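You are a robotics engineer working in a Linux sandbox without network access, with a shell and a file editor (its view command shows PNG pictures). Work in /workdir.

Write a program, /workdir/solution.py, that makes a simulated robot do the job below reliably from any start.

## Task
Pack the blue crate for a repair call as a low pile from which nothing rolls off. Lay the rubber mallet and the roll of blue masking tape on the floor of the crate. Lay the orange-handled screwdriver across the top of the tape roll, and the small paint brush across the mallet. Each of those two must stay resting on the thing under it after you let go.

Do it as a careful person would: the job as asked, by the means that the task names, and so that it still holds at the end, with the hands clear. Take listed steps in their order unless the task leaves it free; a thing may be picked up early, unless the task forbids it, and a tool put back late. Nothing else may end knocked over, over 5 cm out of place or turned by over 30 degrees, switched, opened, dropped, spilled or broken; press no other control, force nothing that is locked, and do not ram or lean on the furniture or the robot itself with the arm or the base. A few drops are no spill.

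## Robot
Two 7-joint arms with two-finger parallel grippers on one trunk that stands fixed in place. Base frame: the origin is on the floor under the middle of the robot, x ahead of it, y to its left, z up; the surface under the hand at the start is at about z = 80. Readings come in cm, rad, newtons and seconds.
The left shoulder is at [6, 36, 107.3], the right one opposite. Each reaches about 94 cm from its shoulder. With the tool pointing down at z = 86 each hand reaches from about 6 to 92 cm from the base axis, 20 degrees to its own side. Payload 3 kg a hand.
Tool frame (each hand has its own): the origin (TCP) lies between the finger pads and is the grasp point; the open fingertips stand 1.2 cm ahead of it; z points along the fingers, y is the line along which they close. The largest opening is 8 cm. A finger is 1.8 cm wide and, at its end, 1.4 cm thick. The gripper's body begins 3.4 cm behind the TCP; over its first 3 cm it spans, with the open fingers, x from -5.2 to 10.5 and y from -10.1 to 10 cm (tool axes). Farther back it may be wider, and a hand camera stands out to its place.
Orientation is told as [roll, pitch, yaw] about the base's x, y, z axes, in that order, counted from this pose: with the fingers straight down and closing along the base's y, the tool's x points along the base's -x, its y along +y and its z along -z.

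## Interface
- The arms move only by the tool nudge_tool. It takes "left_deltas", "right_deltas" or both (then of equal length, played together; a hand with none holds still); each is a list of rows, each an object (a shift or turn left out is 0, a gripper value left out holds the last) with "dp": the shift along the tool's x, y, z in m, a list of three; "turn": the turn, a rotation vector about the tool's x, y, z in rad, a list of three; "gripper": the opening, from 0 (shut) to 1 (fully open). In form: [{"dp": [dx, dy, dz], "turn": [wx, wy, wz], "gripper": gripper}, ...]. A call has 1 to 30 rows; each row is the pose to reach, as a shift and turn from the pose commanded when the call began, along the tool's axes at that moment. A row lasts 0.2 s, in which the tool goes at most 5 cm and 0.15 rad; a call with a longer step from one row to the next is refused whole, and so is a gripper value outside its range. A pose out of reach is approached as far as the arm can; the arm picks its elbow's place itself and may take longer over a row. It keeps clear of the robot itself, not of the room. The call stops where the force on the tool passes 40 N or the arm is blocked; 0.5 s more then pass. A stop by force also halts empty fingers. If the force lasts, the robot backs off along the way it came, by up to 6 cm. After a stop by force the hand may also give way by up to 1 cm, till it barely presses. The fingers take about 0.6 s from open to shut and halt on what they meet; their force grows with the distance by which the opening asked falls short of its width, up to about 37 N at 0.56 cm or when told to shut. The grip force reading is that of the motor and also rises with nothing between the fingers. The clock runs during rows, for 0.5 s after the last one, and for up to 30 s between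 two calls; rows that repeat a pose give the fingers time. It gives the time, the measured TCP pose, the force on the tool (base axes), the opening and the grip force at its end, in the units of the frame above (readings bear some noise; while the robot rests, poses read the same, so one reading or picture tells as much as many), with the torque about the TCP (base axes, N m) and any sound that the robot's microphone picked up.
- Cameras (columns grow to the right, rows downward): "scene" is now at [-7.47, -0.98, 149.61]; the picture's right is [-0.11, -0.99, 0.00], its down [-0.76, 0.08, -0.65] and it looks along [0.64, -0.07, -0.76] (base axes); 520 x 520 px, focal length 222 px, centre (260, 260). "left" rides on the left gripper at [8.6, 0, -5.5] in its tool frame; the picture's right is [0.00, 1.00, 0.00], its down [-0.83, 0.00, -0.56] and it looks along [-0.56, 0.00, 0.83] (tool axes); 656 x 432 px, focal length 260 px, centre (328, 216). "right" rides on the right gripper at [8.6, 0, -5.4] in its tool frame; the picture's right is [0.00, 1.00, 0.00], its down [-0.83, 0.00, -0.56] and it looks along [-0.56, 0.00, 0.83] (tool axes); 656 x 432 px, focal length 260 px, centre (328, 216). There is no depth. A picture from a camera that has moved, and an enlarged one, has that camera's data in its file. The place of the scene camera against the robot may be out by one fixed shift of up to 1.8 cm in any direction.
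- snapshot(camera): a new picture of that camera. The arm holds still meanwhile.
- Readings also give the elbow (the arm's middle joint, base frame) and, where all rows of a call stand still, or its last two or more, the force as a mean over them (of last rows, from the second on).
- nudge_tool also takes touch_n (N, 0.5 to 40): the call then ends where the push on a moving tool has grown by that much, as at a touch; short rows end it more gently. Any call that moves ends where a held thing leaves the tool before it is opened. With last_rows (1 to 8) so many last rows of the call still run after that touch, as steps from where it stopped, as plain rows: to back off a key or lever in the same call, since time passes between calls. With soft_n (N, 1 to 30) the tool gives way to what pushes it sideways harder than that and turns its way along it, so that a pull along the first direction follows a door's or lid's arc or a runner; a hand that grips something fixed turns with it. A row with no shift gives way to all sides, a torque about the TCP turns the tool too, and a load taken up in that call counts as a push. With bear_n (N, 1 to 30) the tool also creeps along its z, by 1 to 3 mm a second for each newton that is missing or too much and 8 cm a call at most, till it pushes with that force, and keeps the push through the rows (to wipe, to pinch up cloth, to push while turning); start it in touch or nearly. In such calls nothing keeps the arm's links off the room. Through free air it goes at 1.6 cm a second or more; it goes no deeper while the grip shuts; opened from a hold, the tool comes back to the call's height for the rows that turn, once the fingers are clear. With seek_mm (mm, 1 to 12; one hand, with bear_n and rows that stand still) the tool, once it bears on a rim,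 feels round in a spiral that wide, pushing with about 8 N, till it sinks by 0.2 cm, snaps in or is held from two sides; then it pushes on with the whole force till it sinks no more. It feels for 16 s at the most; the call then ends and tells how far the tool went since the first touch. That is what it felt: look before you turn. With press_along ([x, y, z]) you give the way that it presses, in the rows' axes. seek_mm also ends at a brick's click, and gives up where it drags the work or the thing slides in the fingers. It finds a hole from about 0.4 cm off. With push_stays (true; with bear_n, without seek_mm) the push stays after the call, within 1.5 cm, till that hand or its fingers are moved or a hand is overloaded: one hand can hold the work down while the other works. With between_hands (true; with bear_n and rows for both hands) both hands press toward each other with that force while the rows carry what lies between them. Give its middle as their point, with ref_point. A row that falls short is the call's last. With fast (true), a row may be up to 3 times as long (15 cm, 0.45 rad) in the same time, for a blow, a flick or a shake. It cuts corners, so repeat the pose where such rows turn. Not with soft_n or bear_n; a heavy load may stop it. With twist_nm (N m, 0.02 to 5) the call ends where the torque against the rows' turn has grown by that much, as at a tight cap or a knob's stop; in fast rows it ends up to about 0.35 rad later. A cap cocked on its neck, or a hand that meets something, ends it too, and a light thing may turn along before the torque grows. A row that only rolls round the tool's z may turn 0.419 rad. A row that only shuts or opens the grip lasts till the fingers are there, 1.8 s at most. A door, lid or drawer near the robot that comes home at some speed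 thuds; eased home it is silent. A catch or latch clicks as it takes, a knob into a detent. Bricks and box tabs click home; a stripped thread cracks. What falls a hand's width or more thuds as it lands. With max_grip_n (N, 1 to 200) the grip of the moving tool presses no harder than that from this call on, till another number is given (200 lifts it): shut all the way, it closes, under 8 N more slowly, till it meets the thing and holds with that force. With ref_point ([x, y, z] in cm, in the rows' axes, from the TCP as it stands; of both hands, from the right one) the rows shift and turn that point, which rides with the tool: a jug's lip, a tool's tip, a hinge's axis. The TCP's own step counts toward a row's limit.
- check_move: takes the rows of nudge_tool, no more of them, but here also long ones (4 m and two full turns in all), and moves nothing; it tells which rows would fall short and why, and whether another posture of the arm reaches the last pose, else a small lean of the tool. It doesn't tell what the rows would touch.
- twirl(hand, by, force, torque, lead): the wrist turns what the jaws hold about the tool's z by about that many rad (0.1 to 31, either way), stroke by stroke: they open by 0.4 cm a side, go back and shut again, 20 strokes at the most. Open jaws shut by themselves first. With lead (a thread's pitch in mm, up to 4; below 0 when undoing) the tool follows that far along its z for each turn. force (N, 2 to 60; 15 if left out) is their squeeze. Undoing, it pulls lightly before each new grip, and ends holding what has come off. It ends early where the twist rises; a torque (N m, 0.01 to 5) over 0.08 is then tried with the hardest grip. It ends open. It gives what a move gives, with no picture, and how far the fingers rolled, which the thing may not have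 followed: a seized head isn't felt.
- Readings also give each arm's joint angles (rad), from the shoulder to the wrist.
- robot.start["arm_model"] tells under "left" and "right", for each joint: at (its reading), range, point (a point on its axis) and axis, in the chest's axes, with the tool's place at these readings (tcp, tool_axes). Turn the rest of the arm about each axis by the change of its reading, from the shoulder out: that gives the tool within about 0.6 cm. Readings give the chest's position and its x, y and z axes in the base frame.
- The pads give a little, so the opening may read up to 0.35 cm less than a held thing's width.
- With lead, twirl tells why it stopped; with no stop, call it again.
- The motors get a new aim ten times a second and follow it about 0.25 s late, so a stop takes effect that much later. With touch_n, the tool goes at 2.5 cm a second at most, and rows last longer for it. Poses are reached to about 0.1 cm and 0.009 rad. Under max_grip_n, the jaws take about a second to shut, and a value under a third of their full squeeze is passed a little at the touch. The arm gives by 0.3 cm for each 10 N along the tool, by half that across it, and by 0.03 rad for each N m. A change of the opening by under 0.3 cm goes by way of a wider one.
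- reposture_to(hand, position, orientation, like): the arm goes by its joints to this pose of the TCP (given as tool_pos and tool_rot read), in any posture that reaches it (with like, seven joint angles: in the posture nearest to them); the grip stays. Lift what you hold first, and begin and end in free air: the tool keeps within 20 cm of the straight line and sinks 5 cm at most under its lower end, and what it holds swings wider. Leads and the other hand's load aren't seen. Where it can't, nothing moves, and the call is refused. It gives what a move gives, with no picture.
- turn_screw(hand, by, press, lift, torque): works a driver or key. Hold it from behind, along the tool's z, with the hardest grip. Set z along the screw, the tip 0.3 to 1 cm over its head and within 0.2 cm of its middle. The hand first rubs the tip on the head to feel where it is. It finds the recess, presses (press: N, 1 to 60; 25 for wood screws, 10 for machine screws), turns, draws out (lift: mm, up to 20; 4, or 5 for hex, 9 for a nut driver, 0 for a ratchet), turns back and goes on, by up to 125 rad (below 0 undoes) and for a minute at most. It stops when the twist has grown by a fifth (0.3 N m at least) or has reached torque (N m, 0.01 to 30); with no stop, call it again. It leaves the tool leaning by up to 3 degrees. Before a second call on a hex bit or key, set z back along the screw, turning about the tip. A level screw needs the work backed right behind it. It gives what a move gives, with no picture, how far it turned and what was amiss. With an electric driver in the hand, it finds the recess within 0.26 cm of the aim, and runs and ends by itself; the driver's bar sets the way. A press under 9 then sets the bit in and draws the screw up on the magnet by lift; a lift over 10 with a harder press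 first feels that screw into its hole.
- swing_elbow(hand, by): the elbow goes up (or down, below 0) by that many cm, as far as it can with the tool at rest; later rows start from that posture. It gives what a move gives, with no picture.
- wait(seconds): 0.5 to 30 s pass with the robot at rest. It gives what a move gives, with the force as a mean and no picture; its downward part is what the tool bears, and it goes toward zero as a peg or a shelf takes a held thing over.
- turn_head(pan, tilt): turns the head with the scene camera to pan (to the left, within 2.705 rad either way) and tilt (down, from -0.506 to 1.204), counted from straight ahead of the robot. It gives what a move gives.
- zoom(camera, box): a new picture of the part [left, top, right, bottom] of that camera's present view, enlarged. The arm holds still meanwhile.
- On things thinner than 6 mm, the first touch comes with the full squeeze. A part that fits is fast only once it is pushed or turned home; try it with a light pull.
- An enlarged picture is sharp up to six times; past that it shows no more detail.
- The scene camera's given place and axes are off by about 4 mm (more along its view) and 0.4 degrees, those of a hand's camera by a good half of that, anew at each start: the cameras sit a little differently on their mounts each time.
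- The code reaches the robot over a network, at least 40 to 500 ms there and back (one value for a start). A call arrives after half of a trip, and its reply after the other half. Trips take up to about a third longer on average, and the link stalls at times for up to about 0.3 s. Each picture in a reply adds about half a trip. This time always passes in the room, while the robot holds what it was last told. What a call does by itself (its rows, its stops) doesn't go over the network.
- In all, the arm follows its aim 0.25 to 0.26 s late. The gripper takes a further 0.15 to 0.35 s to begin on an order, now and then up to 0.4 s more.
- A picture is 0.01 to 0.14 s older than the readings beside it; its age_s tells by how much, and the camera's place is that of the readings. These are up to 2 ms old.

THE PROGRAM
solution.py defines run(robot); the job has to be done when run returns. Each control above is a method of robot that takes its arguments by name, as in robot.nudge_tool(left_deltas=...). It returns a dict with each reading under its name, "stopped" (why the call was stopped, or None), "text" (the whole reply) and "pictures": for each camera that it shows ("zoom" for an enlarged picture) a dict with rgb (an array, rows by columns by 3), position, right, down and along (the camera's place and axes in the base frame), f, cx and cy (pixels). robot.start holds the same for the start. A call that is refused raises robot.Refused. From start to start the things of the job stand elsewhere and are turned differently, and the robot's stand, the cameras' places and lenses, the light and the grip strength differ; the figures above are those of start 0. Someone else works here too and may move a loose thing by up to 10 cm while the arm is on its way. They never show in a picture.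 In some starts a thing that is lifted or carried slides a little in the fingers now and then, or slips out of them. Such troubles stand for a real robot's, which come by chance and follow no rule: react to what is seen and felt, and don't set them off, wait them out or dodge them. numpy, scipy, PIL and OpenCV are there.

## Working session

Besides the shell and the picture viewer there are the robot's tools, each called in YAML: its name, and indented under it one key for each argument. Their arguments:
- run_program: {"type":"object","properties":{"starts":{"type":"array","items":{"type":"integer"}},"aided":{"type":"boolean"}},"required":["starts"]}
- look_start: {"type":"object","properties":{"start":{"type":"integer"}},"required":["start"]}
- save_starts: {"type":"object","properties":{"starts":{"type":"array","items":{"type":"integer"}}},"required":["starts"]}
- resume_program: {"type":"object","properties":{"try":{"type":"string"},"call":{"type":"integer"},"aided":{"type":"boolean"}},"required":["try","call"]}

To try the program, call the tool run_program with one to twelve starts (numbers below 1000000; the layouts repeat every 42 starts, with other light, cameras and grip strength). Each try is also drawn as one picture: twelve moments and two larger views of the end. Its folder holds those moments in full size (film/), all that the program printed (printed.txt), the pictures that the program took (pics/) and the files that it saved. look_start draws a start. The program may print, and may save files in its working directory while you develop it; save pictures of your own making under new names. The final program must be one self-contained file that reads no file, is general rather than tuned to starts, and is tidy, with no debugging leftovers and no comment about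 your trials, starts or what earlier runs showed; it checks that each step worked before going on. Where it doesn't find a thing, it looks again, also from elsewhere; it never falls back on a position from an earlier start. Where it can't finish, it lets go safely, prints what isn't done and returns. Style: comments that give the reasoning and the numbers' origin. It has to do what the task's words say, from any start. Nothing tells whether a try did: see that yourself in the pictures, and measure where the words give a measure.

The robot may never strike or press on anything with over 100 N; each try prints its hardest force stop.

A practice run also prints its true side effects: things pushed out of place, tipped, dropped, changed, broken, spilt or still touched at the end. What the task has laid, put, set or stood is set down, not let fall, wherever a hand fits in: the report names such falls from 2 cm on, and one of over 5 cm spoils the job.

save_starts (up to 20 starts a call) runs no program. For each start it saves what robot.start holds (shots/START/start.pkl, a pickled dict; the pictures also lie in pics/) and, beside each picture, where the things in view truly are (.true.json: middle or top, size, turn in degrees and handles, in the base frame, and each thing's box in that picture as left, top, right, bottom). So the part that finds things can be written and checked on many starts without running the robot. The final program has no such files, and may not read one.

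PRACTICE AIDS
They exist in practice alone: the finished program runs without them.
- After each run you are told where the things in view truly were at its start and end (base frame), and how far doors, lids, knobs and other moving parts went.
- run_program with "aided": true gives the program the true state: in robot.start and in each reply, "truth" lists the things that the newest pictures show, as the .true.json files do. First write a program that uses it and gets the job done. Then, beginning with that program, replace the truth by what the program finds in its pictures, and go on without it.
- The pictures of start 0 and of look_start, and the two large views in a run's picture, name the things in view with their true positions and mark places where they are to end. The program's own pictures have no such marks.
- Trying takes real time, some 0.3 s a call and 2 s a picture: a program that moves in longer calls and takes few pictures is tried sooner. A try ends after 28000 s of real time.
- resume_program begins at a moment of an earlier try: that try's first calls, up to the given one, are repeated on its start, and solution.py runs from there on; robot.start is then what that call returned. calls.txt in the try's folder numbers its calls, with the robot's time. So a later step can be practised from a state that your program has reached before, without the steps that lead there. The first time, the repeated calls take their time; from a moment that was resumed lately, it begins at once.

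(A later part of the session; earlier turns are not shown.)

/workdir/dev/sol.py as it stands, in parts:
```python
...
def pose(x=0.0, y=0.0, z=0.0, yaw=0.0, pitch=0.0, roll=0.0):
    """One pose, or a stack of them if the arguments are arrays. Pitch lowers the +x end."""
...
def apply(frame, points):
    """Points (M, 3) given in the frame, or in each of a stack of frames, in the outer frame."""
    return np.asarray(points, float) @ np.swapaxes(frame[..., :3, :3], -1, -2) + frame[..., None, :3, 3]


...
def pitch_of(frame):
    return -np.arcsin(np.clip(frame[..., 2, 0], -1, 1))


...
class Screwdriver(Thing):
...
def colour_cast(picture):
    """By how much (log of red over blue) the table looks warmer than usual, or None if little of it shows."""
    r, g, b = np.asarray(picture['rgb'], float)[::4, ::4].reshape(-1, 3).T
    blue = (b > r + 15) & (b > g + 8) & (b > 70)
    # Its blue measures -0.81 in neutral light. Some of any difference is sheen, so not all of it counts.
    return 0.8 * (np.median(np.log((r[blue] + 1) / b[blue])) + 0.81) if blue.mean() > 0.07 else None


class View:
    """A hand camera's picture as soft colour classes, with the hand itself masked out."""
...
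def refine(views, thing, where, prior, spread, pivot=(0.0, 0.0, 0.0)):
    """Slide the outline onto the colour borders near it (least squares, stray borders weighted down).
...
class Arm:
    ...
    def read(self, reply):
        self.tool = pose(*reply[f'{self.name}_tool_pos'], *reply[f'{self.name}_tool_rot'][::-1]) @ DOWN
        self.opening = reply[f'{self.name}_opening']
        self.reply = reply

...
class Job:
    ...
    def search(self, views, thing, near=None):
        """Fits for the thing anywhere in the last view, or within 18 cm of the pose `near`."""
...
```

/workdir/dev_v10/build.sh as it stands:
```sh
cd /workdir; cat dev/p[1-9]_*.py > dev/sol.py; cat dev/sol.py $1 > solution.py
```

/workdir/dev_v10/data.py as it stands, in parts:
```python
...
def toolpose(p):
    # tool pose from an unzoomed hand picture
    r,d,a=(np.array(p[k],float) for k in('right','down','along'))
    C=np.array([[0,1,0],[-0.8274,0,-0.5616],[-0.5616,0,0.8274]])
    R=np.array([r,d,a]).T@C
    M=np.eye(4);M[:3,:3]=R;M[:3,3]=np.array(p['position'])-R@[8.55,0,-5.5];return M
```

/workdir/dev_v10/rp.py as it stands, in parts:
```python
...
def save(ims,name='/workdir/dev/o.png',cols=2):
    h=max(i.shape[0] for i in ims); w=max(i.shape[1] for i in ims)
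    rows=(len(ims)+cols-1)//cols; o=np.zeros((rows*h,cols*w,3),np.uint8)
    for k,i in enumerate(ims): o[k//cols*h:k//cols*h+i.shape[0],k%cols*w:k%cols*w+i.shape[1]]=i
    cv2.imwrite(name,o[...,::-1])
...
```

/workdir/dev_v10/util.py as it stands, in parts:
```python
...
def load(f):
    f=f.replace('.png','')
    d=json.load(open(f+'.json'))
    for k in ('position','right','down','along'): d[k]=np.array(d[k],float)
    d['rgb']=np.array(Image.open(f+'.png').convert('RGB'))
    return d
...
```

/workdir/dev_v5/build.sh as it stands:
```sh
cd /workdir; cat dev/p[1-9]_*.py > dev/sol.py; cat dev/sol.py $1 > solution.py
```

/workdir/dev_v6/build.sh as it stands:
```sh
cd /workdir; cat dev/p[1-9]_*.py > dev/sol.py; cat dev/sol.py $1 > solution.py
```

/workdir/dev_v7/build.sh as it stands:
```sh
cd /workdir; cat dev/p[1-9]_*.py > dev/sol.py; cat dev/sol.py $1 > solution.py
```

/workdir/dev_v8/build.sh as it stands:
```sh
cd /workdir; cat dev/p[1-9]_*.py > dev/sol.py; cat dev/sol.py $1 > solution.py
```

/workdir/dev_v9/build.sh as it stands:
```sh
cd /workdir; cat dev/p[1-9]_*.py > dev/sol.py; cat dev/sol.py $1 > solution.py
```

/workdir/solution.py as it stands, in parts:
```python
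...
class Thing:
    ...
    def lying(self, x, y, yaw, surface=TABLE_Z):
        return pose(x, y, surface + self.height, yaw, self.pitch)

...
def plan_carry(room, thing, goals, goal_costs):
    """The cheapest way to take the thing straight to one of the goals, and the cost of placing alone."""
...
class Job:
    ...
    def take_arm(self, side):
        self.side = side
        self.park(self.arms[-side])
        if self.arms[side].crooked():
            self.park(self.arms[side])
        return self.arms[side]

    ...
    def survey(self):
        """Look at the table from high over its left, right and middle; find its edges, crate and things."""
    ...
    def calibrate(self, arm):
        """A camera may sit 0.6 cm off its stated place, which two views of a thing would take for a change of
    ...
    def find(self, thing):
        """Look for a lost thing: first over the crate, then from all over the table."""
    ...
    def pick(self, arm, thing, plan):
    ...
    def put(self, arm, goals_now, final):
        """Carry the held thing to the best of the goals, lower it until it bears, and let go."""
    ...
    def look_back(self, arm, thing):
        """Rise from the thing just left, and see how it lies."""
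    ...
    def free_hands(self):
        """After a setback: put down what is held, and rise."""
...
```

```bash
cd /workdir; cat dev/slips.py | head -40; ls runs/*/log.txt | wc -l; grep -h -i "screwdriver" runs/034_*/log.txt | head -30 | cut -c1-220; cat dev/hook.py | head -80
```

```text
import glob,re,sys
for f in sorted(glob.glob('/workdir/runs/*/log.txt')):
    L=open(f).read().split('\n')
    for i,l in enumerate(L):
        if 'slipped out' in l:
            name=re.search(r'the (\w+) slipped',l).group(1)
            prev=L[i-1]
            forced=any('FORCED' in x for x in L[max(0,i-2):i])
            at=re.search(r'\[(-?[\d.]+), (-?[\d.]+), (-?[\d.]+)\]',prev)
            pick=[x for x in L[:i] if 'PICK' in x][-1]
            nxt=next((x for x in L[i:] if f'see {name}' in x),'')
            print(f.split('/')[-2],name,'FORCED '+prev[prev.find('inside'):][:45] if forced else at and at.group(0),'| from',re.search(r'\(([^ ]*) ',pick).group(1),'| then',nxt[nxt.find('see')+5+len(name):][:110])
109
[9 16s]  see screwdriver True q0.62/1.00 n9 (87.52,-41.42,81.32 y-166.7 p2.4 r-0.7) 
[112 282s] PICK screwdriver right c5.2 o5.8 tilt28 (92.28,-40.35,82.12 y10.8 p-27.5 r5.2) at [-4.9  0.   0.6] stop None
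[116 292s]  see screwdriver True q0.74/0.44 n1 (88.38,-41.37,81.34 y-166.3 p3.8 r0.0) 
[119 299s]  see screwdriver True q0.86/0.65 n1 (88.30,-41.41,81.29 y-166.2 p1.7 r0.0) 
[124 309s]  held screwdriver (-4.87,0.04,1.10 y-179.6 p-22.1 r-0.1) open3.21 
[126 315s]  held screwdriver (-4.92,0.10,1.06 y-179.7 p-22.9 r-0.1) open3.18 
[129 324s]  held screwdriver (-4.90,0.10,1.11 y-179.3 p-23.1 r-0.3) open3.18 
[139 345s]  see screwdriver True q0.66/0.73 n1 (66.79,-1.96,84.02 y-38.4 p8.7 r-0.2) 
[169 412s]  see screwdriver True q0.64/1.00 n1 (66.76,-2.11,83.98 y-38.3 p7.7 r-0.5) 
[170 416s] END real 598 layings {'mallet': 1, 'tape': 1, 'screwdriver': 1, 'brush': 1}
[9 15s]  see screwdriver True q0.62/1.00 n9 (87.18,-27.27,81.30 y-28.8 p2.3 r0.1) 
[75 161s] PICK screwdriver right c0.6 o5.8 tilt5 (82.80,-24.89,81.91 y151.0 p-0.0 r-4.6) at [-5.  -0.   0.4] stop None
[78 168s]  see screwdriver True q0.83/0.84 n1 (87.03,-26.95,81.34 y-28.6 p3.7 r0.0) 
[81 175s]  see screwdriver True q0.88/0.77 n1 (87.10,-26.99,81.33 y-28.9 p3.5 r0.0) 
[86 183s]  held screwdriver (-5.12,-0.05,-0.57 y179.6 p3.8 r-0.0) open3.32 
[88 187s]  held screwdriver (-5.19,-0.05,-0.56 y179.7 p1.2 r-0.1) open3.32 
[91 194s]  held screwdriver (-5.12,-0.09,-0.59 y179.5 p3.6 r-0.1) open3.32 
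[100 209s]  see screwdriver True q0.65/0.91 n1 (62.61,-2.52,84.25 y-13.9 p8.4 r-0.0) 
[132 265s]  see screwdriver True q0.66/1.00 n1 (62.62,-2.53,84.29 y-13.9 p7.9 r-0.5) 
[134 272s] END real 433 layings {'mallet': 1, 'tape': 1, 'screwdriver': 1, 'brush': 1}
[9 16s]  see screwdriver True q0.71/1.00 n9 (86.08,-40.64,81.32 y-24.3 p2.2 r-0.0) 
[73 161s] PICK screwdriver right c1.7 o5.8 tilt8 (81.53,-38.62,81.92 y156.0 p-6.8 r-4.5) at [-5.  -0.   0.4] stop None
[76 168s]  see screwdriver True q0.84/0.73 n1 (86.34,-40.52,81.31 y-23.8 p3.6 r0.0) 
[79 175s]  see screwdriver True q0.90/0.72 n1 (86.43,-40.57,81.31 y-24.2 p3.2 r0.0) 
[84 184s]  held screwdriver (-5.16,-0.01,-0.12 y-179.6 p-2.5 r0.2) open3.3 
[86 189s]  held screwdriver (-5.23,-0.05,-0.04 y-179.4 p-4.3 r0.1) open3.3 
[89 196s]  held screwdriver (-5.17,-0.05,-0.13 y-179.1 p-1.7 r0.1) open3.3 
[98 212s]  see screwdriver True q0.66/0.87 n1 (60.58,-12.70,84.31 y-51.1 p7.0 r0.1) 
[130 270s]  see screwdriver True q0.70/1.00 n1 (60.61,-12.69,84.25 y-49.6 p7.7 r0.4) 
[132 276s] END real 473 layings {'mallet': 1, 'tape': 1, 'screwdriver': 1, 'brush': 1}


# ===== DEV HOOK (not part of the final program) =====
import time as _time, pickle as _pickle, traceback as _tb
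_NAMES={'rubber mallet':'mallet','masking tape':'tape','cross screwdriver':'screwdriver','paint brush':'brush','blue crate':'crate'}
_S=dict(truth={},n=0,t=0,job=None,pics=[])
_log=open('log.txt','w')
def L(*a): print(f"[{_S['n']} {_S['t']:.0f}s]",*a,file=_log,flush=True)
def _p(P): return 'None' if P is None else f"({P[0,3]:.2f},{P[1,3]:.2f},{P[2,3]:.2f} y{np.degrees(yaw_of(P)):.1f} p{np.degrees(np.arcsin(-P[2,0])):.1f} r{np.degrees(np.arcsin(P[2,1])):.1f})"
def _err(name,P):
    t=_S['truth'].get(name)
    if t is None or P is None: return ''
    a=np.radians(t['yaw']); d=P[:2,3]-t['centre'][:2]; per=180 if name=='crate' else 360
    return f"ERR s{d[0]*np.cos(a)+d[1]*np.sin(a):.2f} l{-d[0]*np.sin(a)+d[1]*np.cos(a):.2f} y{0 if name=='tape' else (np.degrees(yaw_of(P))-t['yaw']+per/2)%per-per/2:.1f} tz{t['centre'][2]} tilt{t.get('tilt')}"
class _Robot:
    def __init__(s,r): s._r=r; s.start=r.start; s.Refused=r.Refused
    def __getattr__(s,n):
        f=getattr(s._r,n)
        def g(**k):
            if _S['t']>1500: raise KeyError('dev time cap')
            r=f(**k); _S['n']+=1; _S['t']=r.get('time_s',_S['t']); _S['last']=r
            if r.get('pictures'):
                _S['truth']={_NAMES[t['name']]:t for t in r.get('truth',[]) if t['name'] in _NAMES and 'centre' in t}
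                j=_S['job']; a=j.arms[1 if k['camera']=='left' else -1]
                _S['pics'].append(dict(n=_S['n'],cam=k['camera'],tool=a.tool,opening=a.opening,truth=_S['truth'],thing=a.thing and a.thing.name,held=a.held,est={t.name:t.pose for t in j.room.things},crate=j.room.crate,mounting=a.mounting))
            if r.get('stopped'):
                h='left' if 'left_deltas' in k else 'right'
                L('   stop',r['stopped'][:(150 if 'as much as' not in r['stopped'] else 0)],r.get(h+'_tool_pos'),r.get(h+'_wrist_force'))
            return r
        return g
def _wrap(cls,name,before=None,after=None):
    f=getattr(cls,name)
    def g(*a,**k):
        if before: before(*a,**k)
        try: r=f(*a,**k)
        except Setback as e:
            if not getattr(e,'seen',0): L('SETBACK',e); e.seen=1
            raise
        if after: after(r,*a,**k)
        return r
    setattr(cls,name,g)
def _acc(r,j,t,fits,*x):
    b=max(fits,key=merit,default=None); L(' see',t.name,r,b and f'q{b.quality:.2f}/{b.share:.2f} n{len(fits)} '+_p(b.pose)+' '+_err(t.name,b.pose))
_wrap(Job,'accept',after=_acc)
_wrap(Job,'recheck_crate',after=lambda r,j,v:L(' crate',_p(j.room.crate),_err('crate',j.room.crate)))
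_wrap(Job,'see_held',after=lambda r,j,a,v:L(' held',a.thing.name,_p(inverse(a.held@DOWN)),f'open{a.opening}',_err(a.thing.name,a.tool@inverse(a.held))))
_wrap(Job,'see_below',after=lambda r,j,v,s:s and L(' below',s.name,_p(s.pose),_err(s.name,s.pose)))
_wrap(Job,'pick',before=lambda j,a,t,p:L('PICK',t.name,a.name,f'c{p.cost:.1f} o{p.opening:.1f} tilt{np.degrees(tilt_of(p.tool)):.0f}',_p(p.tool@DOWN),'at',apply(inverse(p.gripped),[p.tool[:3,3]])[0].round(1),'stop',_p(p.stop)),after=lambda r,j,a,t,p:L(' gripped',a.opening,_p(inverse(a.held@DOWN))))
_wrap(Job,'stroke',before=lambda j,a,t,p:L('STROKE',t.name,a.name,f'c{p.cost:.1f}',_p(p.start@DOWN),_p(p.end@DOWN)),after=lambda r,j,a,t,p:L(' ended',_p(a.tool@DOWN)))
_wrap(Job,'touch_down',after=lambda r,j,a,g,*x:L(' down',_p(g),f'dz{a.tool[2,3]-(g@a.held)[2,3]:.2f}'))
_wrap(Job,'drag',before=lambda j,a,s:L('DRAG',_p(s)))
_wrap(Job,'haul',before=lambda j,a,p:L('HAUL',a.name,f'c{p.cost:.1f}',_p(p.start@DOWN),p.shift.round(1)),after=lambda r,j,a,p:L(' hauled',_p(j.room.crate)))
_wrap(Job,'find',before=lambda j,t:L('FIND',t.name))
_wrap(Job,'inspect',before=lambda j:L('INSPECT'))
_wrap(Job,'advance',before=lambda j:L('ADVANCE',[a.reply[a.name+'_joint angles'][0:3:2] for a in j.arms.values()]))
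_wrap(Job,'next_move'); _wrap(Job,'calibrate',after=lambda r,j,a:L('CALIB',a.name,a.mounting.round(2)))
_wrap(Arm,'straighten',before=lambda a:L('STRAIGHTEN',a.name,a.reply[a.name+'_joint angles']),after=lambda r,a:L('  ->',a.reply[a.name+'_joint angles']))
_wrap(Job,'put'); _wrap(Job,'travel'); _wrap(Job,'go',before=lambda j,a,P:a.thing and L(' carry z',' '.join(f'{q[2,3]:.0f}' for q in P[::2]),f'turn{np.degrees(angle_between(P[0],P[-1])):.0f}',_p(P[-1]@DOWN)))
_cross=crossing
def crossing(b,m):
    r=_cross(b,m)
    import sys
    _S['c']=_S.get('c',0)+(sys._getframe(1).f_code.co_name=='balance')
    if sys._getframe(1).f_code.co_name=='balance' and _S['c']%2==0:
        T=_S['truth']; tr=''
        if 'brush' in T and 'mallet' in T: tr=_cross(*(pose(*T[n]['centre'],np.radians(T[n]['yaw'])) for n in('brush','mallet'))).round(2)
        L(' crossing',r.round(2),'true',tr,_p(b))
    return r
_init=Job.__init__
def _i(s,r): _init(s,r); _S['job']=s
Job.__init__=_i
_run=run
def run(robot):
    t0=_time.time()
    try: (globals().get('experiment') or _run)(_Robot(robot))
    except Exception: L(_tb.format_exc()); print(_tb.format_exc()[-300:])
    L('END real',round(_time.time()-t0),'layings',{t.name:n for t,n in _S['job'].layings.items()})
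    _pickle.dump(_S['pics'],open('pics.pkl','wb'))
```

```bash
cd /workdir; python - <<'EOF'
import glob,re,collections
st=collections.defaultdict(lambda:[0,0])
for f in sorted(glob.glob('runs/*/log.txt')):
    L=open(f).read().split('\n')
    idx=[i for i,l in enumerate(L) if 'PICK' in l or 'STROKE' in l or 'END' in l]
    for a,b in zip(idx,idx[1:]):
        if 'PICK' not in L[a]: continue
        seg=L[a:b]
        if not any('gripped' in l for l in seg) or any('DRAG' in l or 'FORCED' in l for l in seg): continue
        name=L[a].split()[3]
        x=float(re.search(r'at \[\s*(-?[\d.]+)',L[a]).group(1))
        key=(name, round(x) if name!='tape' else 0)
        sl=any('slipped' in l for l in seg)
        st[key][0]+=1; st[key][1]+=sl
        if name=='screwdriver' and x>-3: print(f.split('/')[1],L[a][:150],'SLIP' if sl else '', [l[-60:] for l in seg if 'held' in l][:3])
for k in sorted(st): print(k,st[k])
EOF
sed -n 245,262p runs/042_start132/calls.txt | tr '\n' ';'; python dev/slips.py | cut -c1-150 | head -50
```

```text
013_start8 [71 170s] PICK screwdriver right c4.6 o3.2 tilt14 (77.38,-43.54,81.64 y158.4 p-14.3 r0.0) at [1.8 0.  0.4] stop (66.00,-48.00,81.30 y-21.6 p2.8 r-0.0)  ['9 p-7.5 r-0.3) open0.53 ERR s-0.11 l-0.08 y1.1 tz99.3 tilt11', '8 p-5.0 r-0.3) open0.54 ERR s-0.27 l-0.07 y0.7 tz83.8 tilt12']
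013_start9 [124 265s] PICK screwdriver right c8.4 o3.2 tilt15 (87.20,-52.16,81.86 y0.8 p-14.0 r4.5) at [4.6 0.  0.7] stop (62.00,7.50,81.30 y-178.3 p2.3 r0.0)  ['9.5 p-9.9 r-0.0) open0.49 ERR s0.02 l0.09 y0.4 tz99.0 tilt11', '.6 p-7.8 r-0.1) open0.49 ERR s-0.12 l0.11 y0.4 tz83.4 tilt12']
014_start17 [92 218s] PICK screwdriver right c10.0 o3.2 tilt28 (92.27,-43.33,81.74 y3.6 p-28.2 r0.1) at [4.6 0.  0.7] stop (83.50,-39.00,81.30 y-116.4 p2.3 r0.0)  ['ow the measured one [90.17, -43.78, 99.96] [-1.3, -1.8, 0.7]', '9 p-25.5 r0.0) open0.0 ERR s-1.60 l1.53 y-4.3 tz80.8 tilt157', '2 p-29.7 r0.6) open0.0 ERR s-0.92 l1.32 y-6.0 tz80.8 tilt157']
014_start17 [119 270s] PICK screwdriver right c6.1 o3.2 tilt8 (87.18,-38.08,81.62 y11.5 p-7.8 r1.1) at [1.8 0.  0.4] stop (83.50,-43.00,81.27 y-168.4 p3.2 r-1.1)  ['p-2.3 r-0.4) open0.53 ERR s-0.04 l-0.28 y-1.5 tz98.5 tilt156', ' p1.6 r-0.4) open0.53 ERR s-0.18 l-0.38 y-1.3 tz83.2 tilt156']
014_start19 [68 174s] PICK screwdriver right c5.4 o5.2 tilt21 (90.42,-43.74,82.01 y45.5 p-20.7 r-4.7) at [-1.2  0.   0.7] stop (78.50,-48.50,81.30 y-166.1 p2.3 r0  ['0.0 p-18.5 r0.2) open2.68 ERR s0.25 l0.04 y-0.2 tz99.1 tilt4', '.8 p-17.9 r0.1) open2.68 ERR s0.52 l-0.01 y-0.3 tz84.1 tilt4']
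020_start9 [118 256s] PICK screwdriver right c10.8 o5.2 tilt28 (89.99,-48.50,81.80 y35.4 p-27.8 r-1.0) at [-1.2 -0.   0.4] stop (66.00,7.50,81.30 y-85.1 p2.3 r0.  ['8 p-25.2 r-0.1) open2.59 ERR s0.06 l0.21 y2.6 tz98.9 tilt131', '.8 p-23.6 r-0.5) open2.6 ERR s0.06 l0.40 y3.8 tz98.8 tilt128', '7 p-23.4 r-0.4) open2.6 ERR s-0.01 l0.41 y2.9 tz86.1 tilt128']
026_start21 [86 203s] PICK screwdriver right c18.6 o3.2 tilt15 (88.43,-36.46,81.67 y43.9 p-15.0 r0.5) at [7.6 0.  0.7] stop (67.50,20.50,81.30 y164.0 p2.3 r0.0)  [' screwdriver (7.04,-0.01,-2.27 y179.8 p-12.5 r0.1) open0.51 ', ' screwdriver (7.01,-0.02,-2.30 y179.8 p-12.7 r0.1) open0.51 ', ' screwdriver (7.00,-0.02,-2.30 y179.8 p-12.7 r0.1) open0.51 ']
029_start51 [102 217s] PICK screwdriver right c13.4 o3.2 tilt21 (89.81,-53.34,81.94 y29.4 p-20.6 r-5.0) at [1.9 0.  0.6] stop (66.00,7.50,81.30 y177.7 p2.3 r0.0)  ['crewdriver (1.66,-0.17,-1.07 y-179.1 p-13.7 r-0.2) open0.49 ', 'crewdriver (1.69,-0.23,-1.05 y-179.1 p-12.5 r-0.1) open0.49 ', 'screwdriver (1.79,-0.20,-0.91 y-179.3 p-7.4 r-0.2) open0.49 ']
033_start73 [71 176s] PICK screwdriver right c13.8 o3.2 tilt19 (88.54,-41.77,81.68 y35.0 p-19.4 r0.0) at [4.6 0.  0.6] stop (71.50,20.50,81.30 y-175.0 p2.3 r0.0)  ['screwdriver (4.02,-0.04,-2.33 y-179.6 p-17.4 r0.0) open0.51 ', 'screwdriver (3.99,-0.04,-2.43 y-179.8 p-17.5 r0.1) open0.51 ', 'screwdriver (3.92,-0.04,-2.77 y-179.8 p-15.6 r0.1) open0.49 ']
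034_start90 [165 442s] PICK screwdriver right c6.3 o5.2 tilt21 (90.67,-41.51,82.02 y48.2 p-20.2 r-4.8) at [-1.5  0.   0.7] stop None  ['ld screwdriver (1.09,-0.01,-1.22 y0.3 p23.5 r-0.1) open2.69 ', 'ld screwdriver (1.06,-0.00,-1.28 y0.2 p24.4 r-0.1) open2.69 ', 'ld screwdriver (1.05,-0.01,-1.31 y0.2 p24.3 r-0.2) open2.69 ']
034_start93 [115 249s] PICK screwdriver right c13.6 o3.2 tilt20 (87.66,-54.33,81.71 y26.7 p-20.0 r-0.4) at [4.6 0.  0.5] stop (66.00,7.50,81.30 y176.5 p2.3 r0.0)  ['screwdriver (4.13,0.08,-1.98 y-179.9 p-16.3 r-0.1) open0.52 ', ' screwdriver (4.14,0.12,-1.95 y180.0 p-15.9 r-0.1) open0.52 ', 'screwdriver (4.26,0.08,-1.69 y-180.0 p-12.2 r-0.1) open0.52 ']
('brush', -5) [2, 0]
('brush', 2) [96, 11]
('mallet', 6) [44, 6]
('mallet', 8) [93, 11]
('screwdriver', -7) [16, 4]
('screwdriver', -5) [89, 12]
('screwdriver', -2) [1, 0]
('screwdriver', -1) [2, 0]
('screwdriver', 2) [3, 0]
('screwdriver', 5) [4, 0]
('screwdriver', 8) [1, 0]
('tape', 0) [124, 16]
245 577.0 s nudge_tool;246 582.8 s nudge_tool;247 583.0 s snapshot;248 584.5 s nudge_tool;249 587.2 s nudge_tool;250 589.0 s nudge_tool;251 591.0 s nudge_tool;252 591.1 s snapshot;253 593.2 s nudge_tool;254 594.7 s nudge_tool;255 598.5 s nudge_tool;256 598.8 s snapshot;257 601.4 s nudge_tool;258 603.9 s nudge_tool;259 604.1 s snapshot;260 609.1 s nudge_tool;261 610.4 s nudge_tool;262 610.6 s snapshot;012_start11 mallet [69.72, 26.91, 85.59] | from 69.56,26.86,82.58 | then True q0.81/0.80 n10 (77.40,27.33,82.21 y-177.4 p-2.6 r-0.1) ERR s0.09 l-0.43 
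013_start14 mallet [74.76, 22.35, 85.51] | from 75.87,22.19,82.40 | then True q0.87/0.81 n10 (81.48,21.56,82.09 y175.9 p-3.3 r-0.1) ERR s0.01 l0.14 y-
013_start14 tape [67.58, 18.43, 87.59] | from 90.48,41.69,81.70 | then True q0.78/0.90 n3 (63.46,20.75,81.25 y45.7 p-0.5 r0.1) ERR s-0.07 l-0.03 y0.0 
013_start14 brush [60.13, -44.08, 94.83] | from 60.20,-43.92,81.47 | then True q0.78/1.00 n10 (60.46,-43.95,80.60 y16.4 p0.2 r-0.0) ERR s-0.24 l0.02 y
013_start5 screwdriver [87.79, -39.37, 84.68] | from 87.68,-39.38,82.55 | then True q0.68/1.00 n10 (90.02,-45.81,81.28 y-70.0 p1.7 r-0.1) ERR s0.17 l0
013_start9 tape [61.65, 6.25, 104.03] | from 58.47,14.75,81.55 | then True q0.97/1.00 n3 (58.68,9.74,81.25 y108.6 p-0.1 r0.0) ERR s0.10 l-0.15 y0.0 tz
013_start9 tape None | from 54.22,8.24,81.55 | then True q0.97/1.00 n3 (59.10,9.43,81.25 y84.3 p0.0 r0.0) ERR s0.09 l-0.17 y0.0 tz81.2 tilt0
016_start0 mallet [61.93, -6.91, 101.6] | from 57.17,29.76,83.70 | then True q0.70/0.63 n46 (51.83,-13.52,83.24 y12.4 p6.5 r8.1) ERR s-2.25 l-1.93 y7.
016_start2 mallet [68.23, 30.08, 97.91] | from 68.51,29.96,82.25 | then True q0.76/1.00 n10 (77.99,28.93,81.97 y-176.5 p-1.7 r-0.3) ERR s-0.08 l0.18 y
016_start2 tape [68.11, 16.94, 105.87] | from 73.64,42.63,81.58 | then True q0.97/1.00 n9 (64.35,24.13,81.23 y-128.1 p-0.4 r-0.1) ERR s0.36 l-0.00 y0.
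016_start3 mallet [79.81, 18.39, 85.68] | from 79.59,17.99,82.68 | then True q0.77/0.87 n9 (72.36,17.91,82.01 y4.0 p-1.6 r-0.2) ERR s0.25 l-0.12 y-1.0
016_start4 tape [71.02, 6.64, 105.91] | from 80.68,36.41,81.59 | then True q0.84/1.00 n3 (77.30,13.35,81.24 y26.5 p-0.0 r-0.1) ERR s-0.04 l0.10 y0.0 t
017_start0 mallet FORCED inside by -7.7 (65.74,20.67,99.76 y-177.1 p-1 | from 59.49,22.32,82.28 | then True q0.67/1.00 n17 (69.61,14.30,82.22 y-179.1 
017_start1 mallet FORCED inside by -4.9 (67.33,7.69,100.51 y123.4 p-2. | from 59.74,18.70,82.68 | then True q0.80/0.83 n45 (74.24,7.38,82.12 y143.3 p-
017_start1 tape FORCED inside by -3.5 (70.76,9.99,104.76 y9.3 p-0.8  | from 74.51,36.74,81.58 | then True q0.97/1.00 n15 (73.44,14.39,81.30 y-99.0 p-1
017_start1 screwdriver FORCED inside by 3.8 (71.28,-25.28,106.86 y-43.8 p3. | from 73.51,-52.74,81.91 | then True q0.68/0.95 n27 (71.30,-25.21,81.90 y
017_start11 mallet FORCED inside by 6.8 (79.22,10.95,103.71 y-157.6 p-3 | from 76.44,26.68,82.71 | then True q0.70/1.00 n8 (77.81,9.11,91.81 y-167.1 p
017_start11 tape FORCED inside by -1.7 (73.52,15.92,105.91 y151.3 p0. | from 66.72,35.36,81.54 | then True q0.88/0.61 n3 (80.58,34.32,81.26 y-158.6 p0
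017_start11 screwdriver FORCED inside by -3.3 (84.31,-28.59,102.87 y1.1 p2.6 | from 81.94,-46.88,81.92 | then True q0.76/1.00 n18 (77.85,-31.20,81.28 
017_start11 screwdriver [69.25, -38.77, 93.77] | from 69.02,-38.92,82.23 | then True q0.78/0.87 n7 (74.29,-39.36,81.29 y-8.0 p2.4 r-0.1) ERR s0.22 l-0
017_start11 screwdriver [70.43, -29.08, 102.02] | from 69.38,-38.79,82.21 | then True q0.84/0.85 n7 (75.34,-40.67,81.30 y2.4 p2.4 r0.1) ERR s0.15 l0.2
017_start11 brush FORCED inside by 2.0 (65.73,-22.98,105.44 y177.1 p0. | from 59.65,-46.05,81.48 | then True q0.56/0.73 n46 (67.11,-25.55,80.61 y164.9
017_start12 mallet FORCED inside by 3.7 (76.04,9.98,105.49 y-83.5 p-2.5 | from 75.82,20.19,82.58 | then True q0.83/0.75 n8 (75.95,2.20,93.19 y-72.1 p5
017_start12 tape FORCED inside by -1.9 (68.57,6.89,105.11 y-85.5 p0.9 | from 78.21,29.17,81.56 | then True q0.98/1.00 n3 (65.96,24.70,81.26 y140.0 p-0
017_start12 tape None | from 70.22,22.71,81.56 | then True q0.97/1.00 n9 (68.93,14.97,81.25 y-174.6 p0.2 r0.1) ERR s-0.24 l0.03 y0.0 tz81.2 tilt180
017_start12 tape [74.69, 18.51, 96.13] | from 74.11,19.55,81.56 | then True q0.96/1.00 n9 (70.63,16.57,81.25 y85.2 p0.1 r-0.1) ERR s-0.22 l-0.06 y0.0 
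017_start15 mallet FORCED inside by -2.2 (63.78,0.82,102.21 y106.7 p-3. | from 58.30,20.00,82.67 | then True q0.86/0.98 n27 (61.92,9.39,93.48 y93.8 p5
017_start15 tape FORCED inside by -3.8 (64.72,16.06,104.20 y-146.9 p0 | from 64.79,30.70,81.66 | then True q0.98/1.00 n3 (62.02,25.80,81.28 y140.0 p-0
017_start15 screwdriver [88.35, -42.34, 97.89] | from 88.26,-41.98,82.30 | then True q0.74/1.00 n18 (83.12,-40.09,81.37 y175.2 p2.6 r0.1) ERR s-0.23 l
017_start15 screwdriver FORCED inside by 1.3 (77.74,-30.28,102.62 y-131.1 p3 | from 88.00,-40.61,82.29 | then True q0.69/0.86 n8 (73.80,-29.93,81.85 y
017_start18 mallet FORCED inside by -2.9 (72.38,9.50,103.20 y170.6 p-2. | from 68.39,21.46,82.51 | then True q0.80/1.00 n17 (81.90,17.16,81.95 y162.2 
017_start18 tape FORCED inside by -2.2 (65.26,9.21,107.17 y-178.0 p0. | from 91.78,39.95,81.77 | then True q0.95/1.00 n3 (66.43,30.32,81.24 y62.3 p-0.
017_start18 screwdriver FORCED inside by 1.2 (70.54,-19.47,104.55 y129.8 p3. | from 88.80,-40.21,81.96 | then True q0.70/1.00 n9 (75.20,-18.71,81.91 y
020_start0 tape [63.22, 5.64, 104.0] | from 67.98,36.29,81.52 | then True q0.61/1.00 n12 (90.79,36.99,81.54 y51.9 p3.9 r-16.6) ERR s20.70 l29.70 y0.0 
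020_start14 tape [79.8, 30.91, 104.1] | from 90.02,41.56,81.71 | then True q0.92/1.00 n3 (82.98,29.69,81.27 y-42.1 p0.2 r0.6) ERR s-0.03 l0.12 y0.0 tz
020_start14 tape [63.6, 11.51, 104.11] | from 59.21,18.77,81.66 | then True q0.98/1.00 n3 (63.44,21.14,81.26 y169.6 p0.2 r-0.4) ERR s-0.02 l-0.05 y0.0
020_start9 brush [73.67, -50.73, 96.38] | from 73.67,-50.60,81.45 | then False q0.28/1.00 n46 (84.55,38.48,80.60 y16.9 p-0.4 r-0.0) ERR s-75.13 l85.27
021_start11 tape FORCED inside by 1.6 (70.61,13.52,98.92 y175.2 p-0.1 | from 67.83,35.20,81.53 | then True q0.99/1.00 n3 (66.93,7.20,81.88 y167.6 p0.3
021_start11 screwdriver FORCED inside by 0.4 (80.91,-23.02,98.85 y33.2 p4.1  | from 81.89,-46.96,81.92 | then False q0.37/0.85 n90 (86.91,-48.16,81.32
021_start12 tape FORCED inside by 0.0 (71.44,3.90,98.80 y37.6 p0.7 r0 | from 79.92,36.76,81.63 | then True q0.68/1.00 n12 (96.17,38.37,81.15 y-160.3 p
021_start18 tape FORCED inside by -2.1 (81.63,7.75,98.63 y46.7 p-0.2  | from 92.19,40.21,81.73 | then True q0.98/1.00 n9 (83.30,12.36,81.23 y-99.2 p-0
021_start18 tape FORCED inside by -2.9 (81.11,8.68,98.95 y73.2 p2.5 r | from 79.02,14.29,81.54 | then True q0.97/1.00 n9 (82.00,16.73,81.23 y8.3 p0.3 
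021_start18 tape FORCED inside by -0.2 (79.07,5.94,99.17 y54.3 p-2.6  | from 78.23,19.53,81.56 | then True q0.97/1.00 n3 (75.65,-4.54,81.83 y-81.8 p-0
021_start18 screwdriver FORCED inside by 3.1 (83.99,-18.45,99.21 y34.1 p4.3  | from 88.84,-40.26,81.96 | then True q0.59/1.00 n82 (88.50,-11.16,88.49 
024_start11 mallet FORCED inside by 11.2 (78.22,6.81,99.91 y-153.0 p-3. | from 76.47,26.73,82.71 | then True q0.73/1.00 n12 (77.69,7.00,91.18 y-152.9 
024_start11 tape FORCED inside by 1.2 (73.78,12.82,98.72 y174.4 p0.1  | from 67.75,35.20,81.60 | then True q0.98/1.00 n10 (73.34,2.67,83.00 y-110.0 p-
024_start11 screwdriver FORCED inside by -3.0 (82.13,-26.78,99.31 y67.2 p3.9 | from 81.82,-46.98,81.95 | then True q0.66/1.00 n26 (82.36,-26.83,81.32 
024_start11 screwdriver None | from 79.77,-33.38,82.27 | then True q0.67/1.00 n27 (82.66,-27.03,81.31 y67.9 p2.4 r0.1) ERR s-0.11 l-0.32 y-0.1 tz81.5 
024_start11 screwdriver [75.36, -12.82, 99.65] | from 80.06,-33.50,82.00 | then True q0.53/1.00 n126 (85.73,-22.12,81.20 y80.6 p11.6 r0.0) ERR s-0.59 
024_start11 screwdriver None | from 86.59,-29.00,82.56 | then False q0.43/0.66 n126 (79.54,42.84,81.20 y5.2 p6.6 r1.1) ERR s1.85 l-113.12 y164.2 tz1.1
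```

```bash
cd /workdir/dev; cat data.py | head -40; cat > t44.py <<'EOF'
import sys,json,glob,os,numpy as np
from PIL import Image
from sol import *
from data import toolpose
def pic(f):
    d=json.load(open(f[:-4]+'.json')); d={k:(np.array(v) if isinstance(v,list) else v) for k,v in d.items()}
    d['rgb']=np.array(Image.open(f).convert('RGB')); return d
def last_views(run):
    fs=sorted(glob.glob(f'/workdir/runs/{run}/pics/*_right.png'))[-2:]
    out=[]
    for f in fs:
        p=pic(f); out.append(View(p,toolpose(p),8.0,colour_cast(p) or 0.0))
    return out
if __name__=='__main__':
    s=Screwdriver()
    for run,x,y,z,yaw in (('042_start139',76.1,-14.7,83.3,-56),('042_start138',67.5,-15.0,84.1,-23),('042_start134',67.8,-8.5,84.1,-88)):
        V=last_views(run)
        for p0 in (0.0,0.1,0.2,0.3):
            g=pose(x,y,z,np.radians(yaw),p0); f=refine(V,s,g,g,(1,1,1,0.08,0.3,0.2))
            print(run,p0,f.pose[:3,3].round(2),'pitch',round(float(pitch_of(f.pose)),3),'q',round(f.quality,2),'tip',apply(f.pose,[(10.2,0,0)])[0].round(2))
EOF
OMP_NUM_THREADS=1 PYTHONPATH=.:$PYTHONPATH python t44.py
python - <<'EOF'
from PIL import Image
a=Image.open('/workdir/runs/042_start139/pics/213_right.png').crop((190,140,390,270)).resize((1000,650),Image.LANCZOS)
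b=Image.open('/workdir/runs/042_start139/pics/211_right.png').crop((180,50,380,220)).resize((765,650),Image.LANCZOS)
M=Image.new('RGB',(1765,650)); M.paste(a,(0,0)); M.paste(b,(1000,0)); M.save('/workdir/dev/m139.png')
EOF
```

```text
import pickle,json,glob,numpy as np,sys
sys.path.insert(0,'/workdir/dev')
from util import load
NAMES={'rubber mallet':'mallet','masking tape':'tape','cross screwdriver':'screwdriver','paint brush':'brush','blue crate':'crate'}
def truth(k):
    T={}
    for f in glob.glob(f'/workdir/shots/{k}/pics/*.true.json'):
        for t in json.load(open(f))['things']:
            if t['name'] in NAMES:
                if 'centre' in t: T[NAMES[t['name']]]=t
                elif 'top' in t: T.setdefault('crate',dict(centre=t['top'],yaw=t['yaw']))
    if k==7: T['crate']=dict(centre=[81.0,-15.8,87.5],yaw=82)
    return T
def pics(k):
    if k<10:
        fs=sorted(glob.glob(f'/workdir/runs/010_start{k}/pics/*.png'))[3:]
        return {n:load(f) for n,f in zip(('L','R','L2','C','R2'),fs)}
    return pickle.load(open(f'/workdir/runs/011_start{k}/data.pkl','rb'))['pics']
def toolpose(p):
    # tool pose from an unzoomed hand picture
    r,d,a=(np.array(p[k],float) for k in('right','down','along'))
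    C=np.array([[0,1,0],[-0.8274,0,-0.5616],[-0.5616,0,0.8274]])
    R=np.array([r,d,a]).T@C
    M=np.eye(4);M[:3,:3]=R;M[:3,3]=np.array(p['position'])-R@[8.55,0,-5.5];return M
042_start139 0.0 [ 75.87 -14.61  84.13] pitch 0.147 q 0.58 tip [ 81.59 -22.92  82.63]
042_start139 0.1 [ 75.87 -14.61  84.13] pitch 0.149 q 0.59 tip [ 81.6  -22.92  82.61]
042_start139 0.2 [ 75.87 -14.61  84.13] pitch 0.151 q 0.59 tip [ 81.6  -22.91  82.6 ]
042_start139 0.3 [ 75.87 -14.62  84.13] pitch 0.152 q 0.59 tip [ 81.61 -22.91  82.58]
042_start138 0.0 [ 67.42 -15.1   84.09] pitch 0.114 q 0.67 tip [ 76.74 -19.07  82.94]
042_start138 0.1 [ 67.42 -15.1   84.08] pitch 0.117 q 0.67 tip [ 76.74 -19.06  82.89]
042_start138 0.2 [ 67.42 -15.1   84.07] pitch 0.12 q 0.67 tip [ 76.74 -19.06  82.85]
042_start138 0.3 [ 67.42 -15.1   84.06] pitch 0.122 q 0.67 tip [ 76.74 -19.05  82.81]
042_start134 0.0 [67.83 -8.4  83.25] pitch 0.161 q 0.68 tip [ 68.2  -18.46  81.62]
042_start134 0.1 [67.83 -8.39 83.26] pitch 0.164 q 0.68 tip [ 68.2  -18.45  81.6 ]
042_start134 0.2 [67.83 -8.4  83.27] pitch 0.165 q 0.68 tip [ 68.2  -18.45  81.59]
042_start134 0.3 [67.83 -8.4  83.27] pitch 0.166 q 0.68 tip [ 68.2  -18.45  81.59]
```

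View /workdir/dev/m139.png

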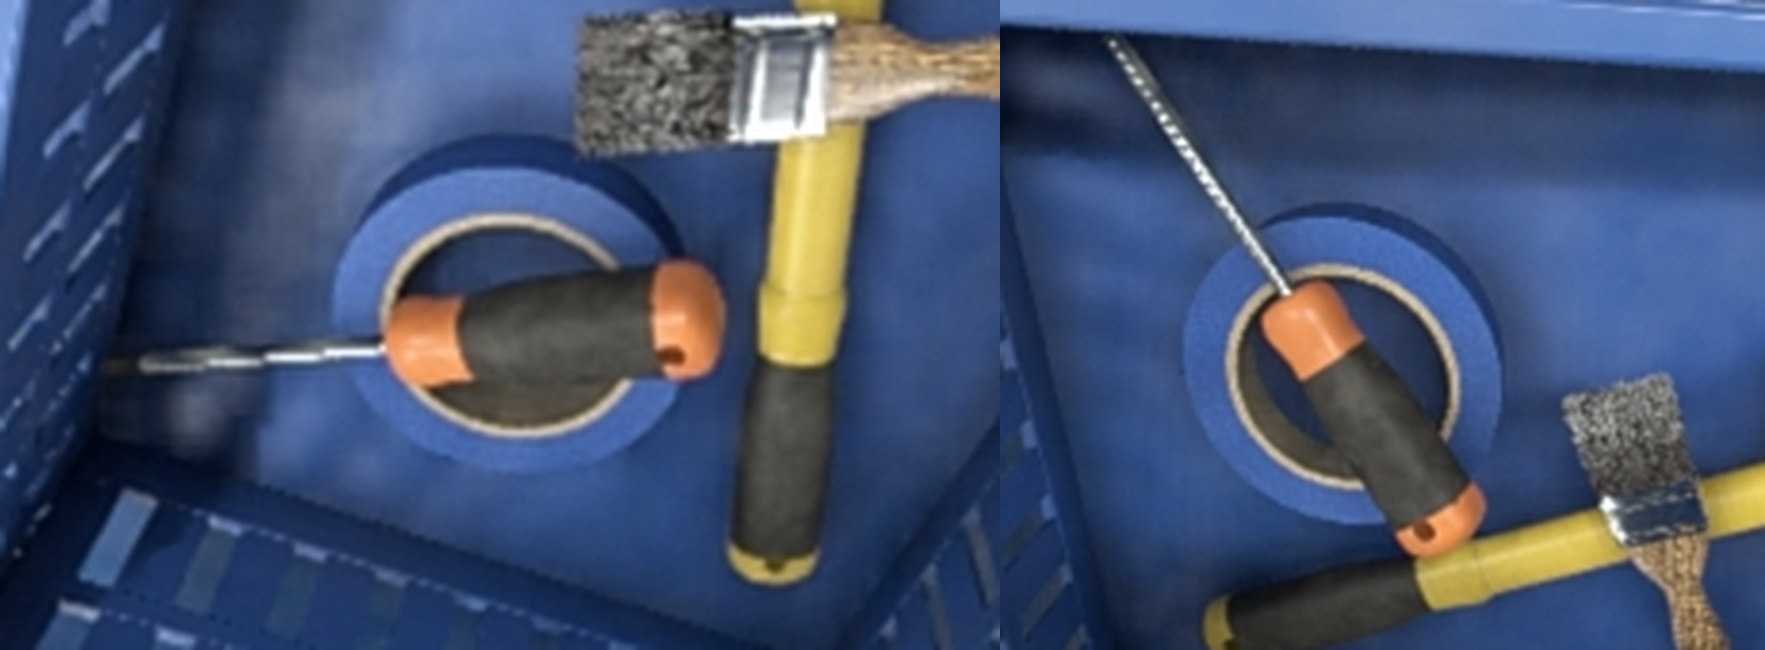

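```bash
cd /workdir/dev; cp ../solution.py solution_clean_042.py; cat hook.py > hook_neck.py; cat >> hook_neck.py <<'EOF'

def experiment(robot):
    job=Job(robot); job.survey(); room=job.room; s=room.screwdriver
    arm=job.take_arm(-1); job.calibrate(arm)
    g=room.grasps[s]; base=g.cost.copy()
    x=g.tool[:,0,3]; z=g.tool[:,:3,2]; cam=(g.tool[:,:3,0]@[1,0,0])
    for k in range(7):
        want=(np.abs(x+1.3)<0.1)&(cam<0)&(np.abs(z[:,0]-0.24)<0.09)
        g.cost=np.where(want,0.0,2000.0)
        try:
            job.free_hands()
            if s.pose is None: job.find(s)
            arm=job.take_arm(-1)
            goal=s.lying(74.0+4*(k%2),-42.0,np.radians(10+25*(k%3)))
            plan=plan_carry(room,s,goal[None],np.zeros(1))[0]
            job.handled.add(s)
            job.pick(arm,s,plan)
            job.put(arm,lambda:(goal[None],np.zeros(1)),final=False)
            job.look_back(arm,s)
            print(k,'ok',plan.cost)
        except Setback as e: print(k,'setback',e)
EOF
bash build.sh dev/hook_neck.py
```

```text
(no output)
```

resume_program:
  try: "042_start134"
  call: 1

```text
start 134: the program ran to its end; ended at 265 s after 149 calls; force stops 1, the hardest at 40 N; side effects: none; picture: runs/043_start134/film.png
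truly, at the start (base frame, cm): rubber mallet middle [66.8, 20.0, 82.9], turned -180.0 degrees; blue crate top [74.0, -11.2, 80.6], turned 119.0 degrees; masking tape middle [66.8, 32.0, 81.2], turned 90.0 degrees; cross screwdriver middle [75.8, -42.7, 81.5], turned -21.0 degrees; paint brush middle [51.9, -48.2, 80.6], turned -70.0 degrees; blue crate middle [74.0, -11.2, 87.5], turned 119.0 degrees
truly, at the end (base frame, cm): rubber mallet middle [66.8, 20.0, 82.9], turned -180.0 degrees; blue crate top [74.0, -11.2, 80.6], turned 119.0 degrees; masking tape middle [66.8, 32.0, 81.2], turned 90.0 degrees; cross screwdriver middle [74.9, -42.0, 81.5], turned 10.0 degrees; paint brush middle [51.9, -48.2, 80.6], turned -70.0 degrees; blue crate middle [74.0, -11.2, 87.5], turned 119.0 degrees; wound stator middle [104.3, -33.0, 86.1], turned 90.0 degrees; wound stator middle [104.4, -28.6, 89.8], turned 88.0 degrees; wound stator middle [104.4, -37.4, 82.4], turned -180.0 degrees; wound stator middle [104.5, -24.2, 93.5], turned 179.0 degrees; wound stator middle [104.4, -28.6, 82.4], turned 89.0 degrees; wound stator middle [104.4, -24.2, 86.1], turned -179.0 degrees; wound stator middle [104.3, -19.8, 97.2], turned 89.0 degrees; wound stator middle [104.4, -19.8, 89.8], turned 90.0 degrees
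0 setback the fingers missed the screwdriver
1 setback the screwdriver lies elsewhere now
2 ok 7.5414782951353905
3 setback the screwdriver cannot be put there as it is held
4 ok 2000.2113580116024
5 ok 2000.1951714765698
6 ok 2001.6172161795835
```

```bash
cd /workdir/dev; bash build.sh; cmp ../solution.py solution_clean_042.py; grep -v " see \| crate " ../runs/043_start134/log.txt | cut -c1-170
```

```text
[15 37s] CALIB right [-0.2   0.16]
[15 37s] PICK screwdriver right c3018.4 o8.0 tilt21 (78.64,-47.19,81.69 y157.8 p20.7 r0.0) at [ 4.4 -0.   0.6] stop None
[24 54s]    stop stopped in row 1 (right hand): the force on the tool passed its limit at 40 N (the readings are from after the stop); the commanded pose is now the me [7
[25 55s] SETBACK the fingers missed the screwdriver
[27 60s] PICK screwdriver right c3052.8 o3.2 tilt7 (80.07,-44.41,81.56 y-21.8 p7.2 r-0.0) at [ 4.5 -0.   0.5] stop None
[30 67s] SETBACK the screwdriver lies elsewhere now
[30 67s] PICK screwdriver right c7.5 o8.0 tilt8 (72.74,-44.71,81.87 y-56.8 p-7.4 r3.3) at [-1.4  0.   0.6] stop None
[39 85s]  gripped 2.66 (1.24,0.02,-0.84 y0.1 p9.2 r0.3)
[41 87s]  held screwdriver (1.24,0.02,-0.84 y0.1 p9.2 r0.3) open2.65 
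[41 87s]  carry z 100 100 100 100 100 100 100 100 100 100 100 100 100 100 100 100 100 100 100 turn117 (73.35,-43.17,99.55 y60.0 p-6.9 r-0.3)
[43 92s]  held screwdriver (0.92,-0.16,-0.87 y-5.7 p12.4 r-0.9) open2.65 
[46 99s]  held screwdriver (0.88,-0.13,-0.94 y-6.0 p13.0 r-1.0) open2.65 
[48 104s]    stop  [73.46, -42.85, 82.05] [-0.6, 0.8, -1.2]
[48 104s]  down (74.00,-42.00,81.30 y60.0 p2.3 r0.0) dz-0.01
[53 111s] PICK screwdriver right c3009.0 o5.2 tilt9 (73.51,-43.04,81.87 y-120.4 p7.6 r-4.6) at [-1.3  0.   0.6] stop None
[62 132s]  gripped 2.6 (-1.24,-0.01,-0.83 y-180.0 p8.8 r-0.1)
[64 134s]  held screwdriver (-1.12,-0.03,-1.07 y179.9 p15.4 r-0.1) open2.6 
[64 134s] SETBACK the screwdriver cannot be put there as it is held
[66 136s]  held screwdriver (-1.00,-0.06,-1.24 y179.8 p21.2 r-0.1) open2.6 
[66 136s]  carry z 101 101 101 turn12 (73.39,-45.71,101.35 y-119.1 p18.9 r-0.1)
[68 138s]  held screwdriver (-1.19,-0.08,-1.06 y-179.7 p17.6 r0.0) open2.6 
[71 146s]  held screwdriver (-1.09,-0.06,-1.16 y-180.0 p19.9 r-0.0) open2.6 
[73 151s]    stop  [73.44, -45.8, 81.88] [0.3, 0.0, 0.6]
[73 151s]  down (74.00,-44.50,81.30 y60.7 p2.3 r0.0) dz-0.19
[80 162s] PICK screwdriver right c2000.2 o5.9 tilt5 (70.60,-50.67,81.89 y59.1 p-0.6 r-4.7) at [-7.  -0.   0.4] stop None
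[89 179s]  gripped 3.32 (6.98,0.05,-0.75 y-0.1 p2.5 r0.3)
[91 181s]  held screwdriver (6.80,-0.00,-0.73 y0.2 p5.1 r0.3) open3.32 
[91 181s]  carry z 87 87 87 87 87 87 turn24 (68.39,-45.89,86.91 y34.8 p-2.8 r-0.3)
[93 183s]  held screwdriver (6.79,0.02,-0.69 y0.4 p5.1 r0.3) open3.32 
[96 184s]  held screwdriver (6.78,0.01,-0.70 y0.4 p5.0 r0.3) open3.32 
[98 189s]    stop  [68.42, -45.81, 81.87] [0.8, -0.6, 0.2]
[98 189s]  down (74.00,-42.00,81.30 y35.0 p2.3 r0.0) dz0.19
[103 196s] PICK screwdriver right c2000.2 o5.9 tilt5 (68.71,-45.71,82.01 y35.2 p0.4 r4.6) at [-7.   0.   0.4] stop None
[112 211s]  gripped 3.2 (7.05,0.01,-0.67 y0.2 p2.1 r0.0)
[114 213s]  held screwdriver (6.81,0.03,-0.60 y0.4 p3.7 r0.1) open3.2 
[114 213s]  carry z 87 87 87 87 87 87 turn25 (74.58,-47.90,86.95 y59.7 p-1.4 r-0.1)
[116 215s]  held screwdriver (6.80,0.01,-0.60 y0.3 p3.7 r0.1) open3.2 
[119 217s]  held screwdriver (6.77,0.02,-0.61 y0.3 p3.6 r0.2) open3.2 
[121 222s]    stop  [74.49, -47.78, 81.96] [0.5, -0.6, -0.1]
[121 222s]  down (78.00,-42.00,81.30 y60.0 p2.3 r0.0) dz0.20
[126 228s] PICK screwdriver right c2001.6 o5.9 tilt14 (74.99,-47.66,82.02 y59.7 p-13.3 r4.6) at [-7.  -0.   0.4] stop None
[135 244s]  gripped 3.22 (6.51,-0.05,-2.31 y0.2 p16.2 r-0.1)
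[137 246s]  held screwdriver (6.48,0.03,-2.36 y0.4 p16.9 r-0.0) open3.22 
[137 246s]  carry z 87 87 87 87 87 87 87 94 94 turn51 (67.23,-43.18,93.56 y9.6 p-14.6 r0.1)
[139 249s]  held screwdriver (6.48,0.03,-2.36 y0.4 p16.9 r-0.0) open3.22 
[142 253s]  held screwdriver (6.11,-0.00,-2.52 y0.3 p19.4 r-0.1) open3.22 
[144 258s]    stop  [67.49, -43.08, 81.9] [-0.6, -0.9, -0.3]
[144 258s]  down (74.00,-42.00,81.30 y10.0 p2.3 r0.0) dz-0.02
[149 265s] END real 409 layings {'mallet': 0, 'tape': 0, 'screwdriver': 0, 'brush': 0}
```

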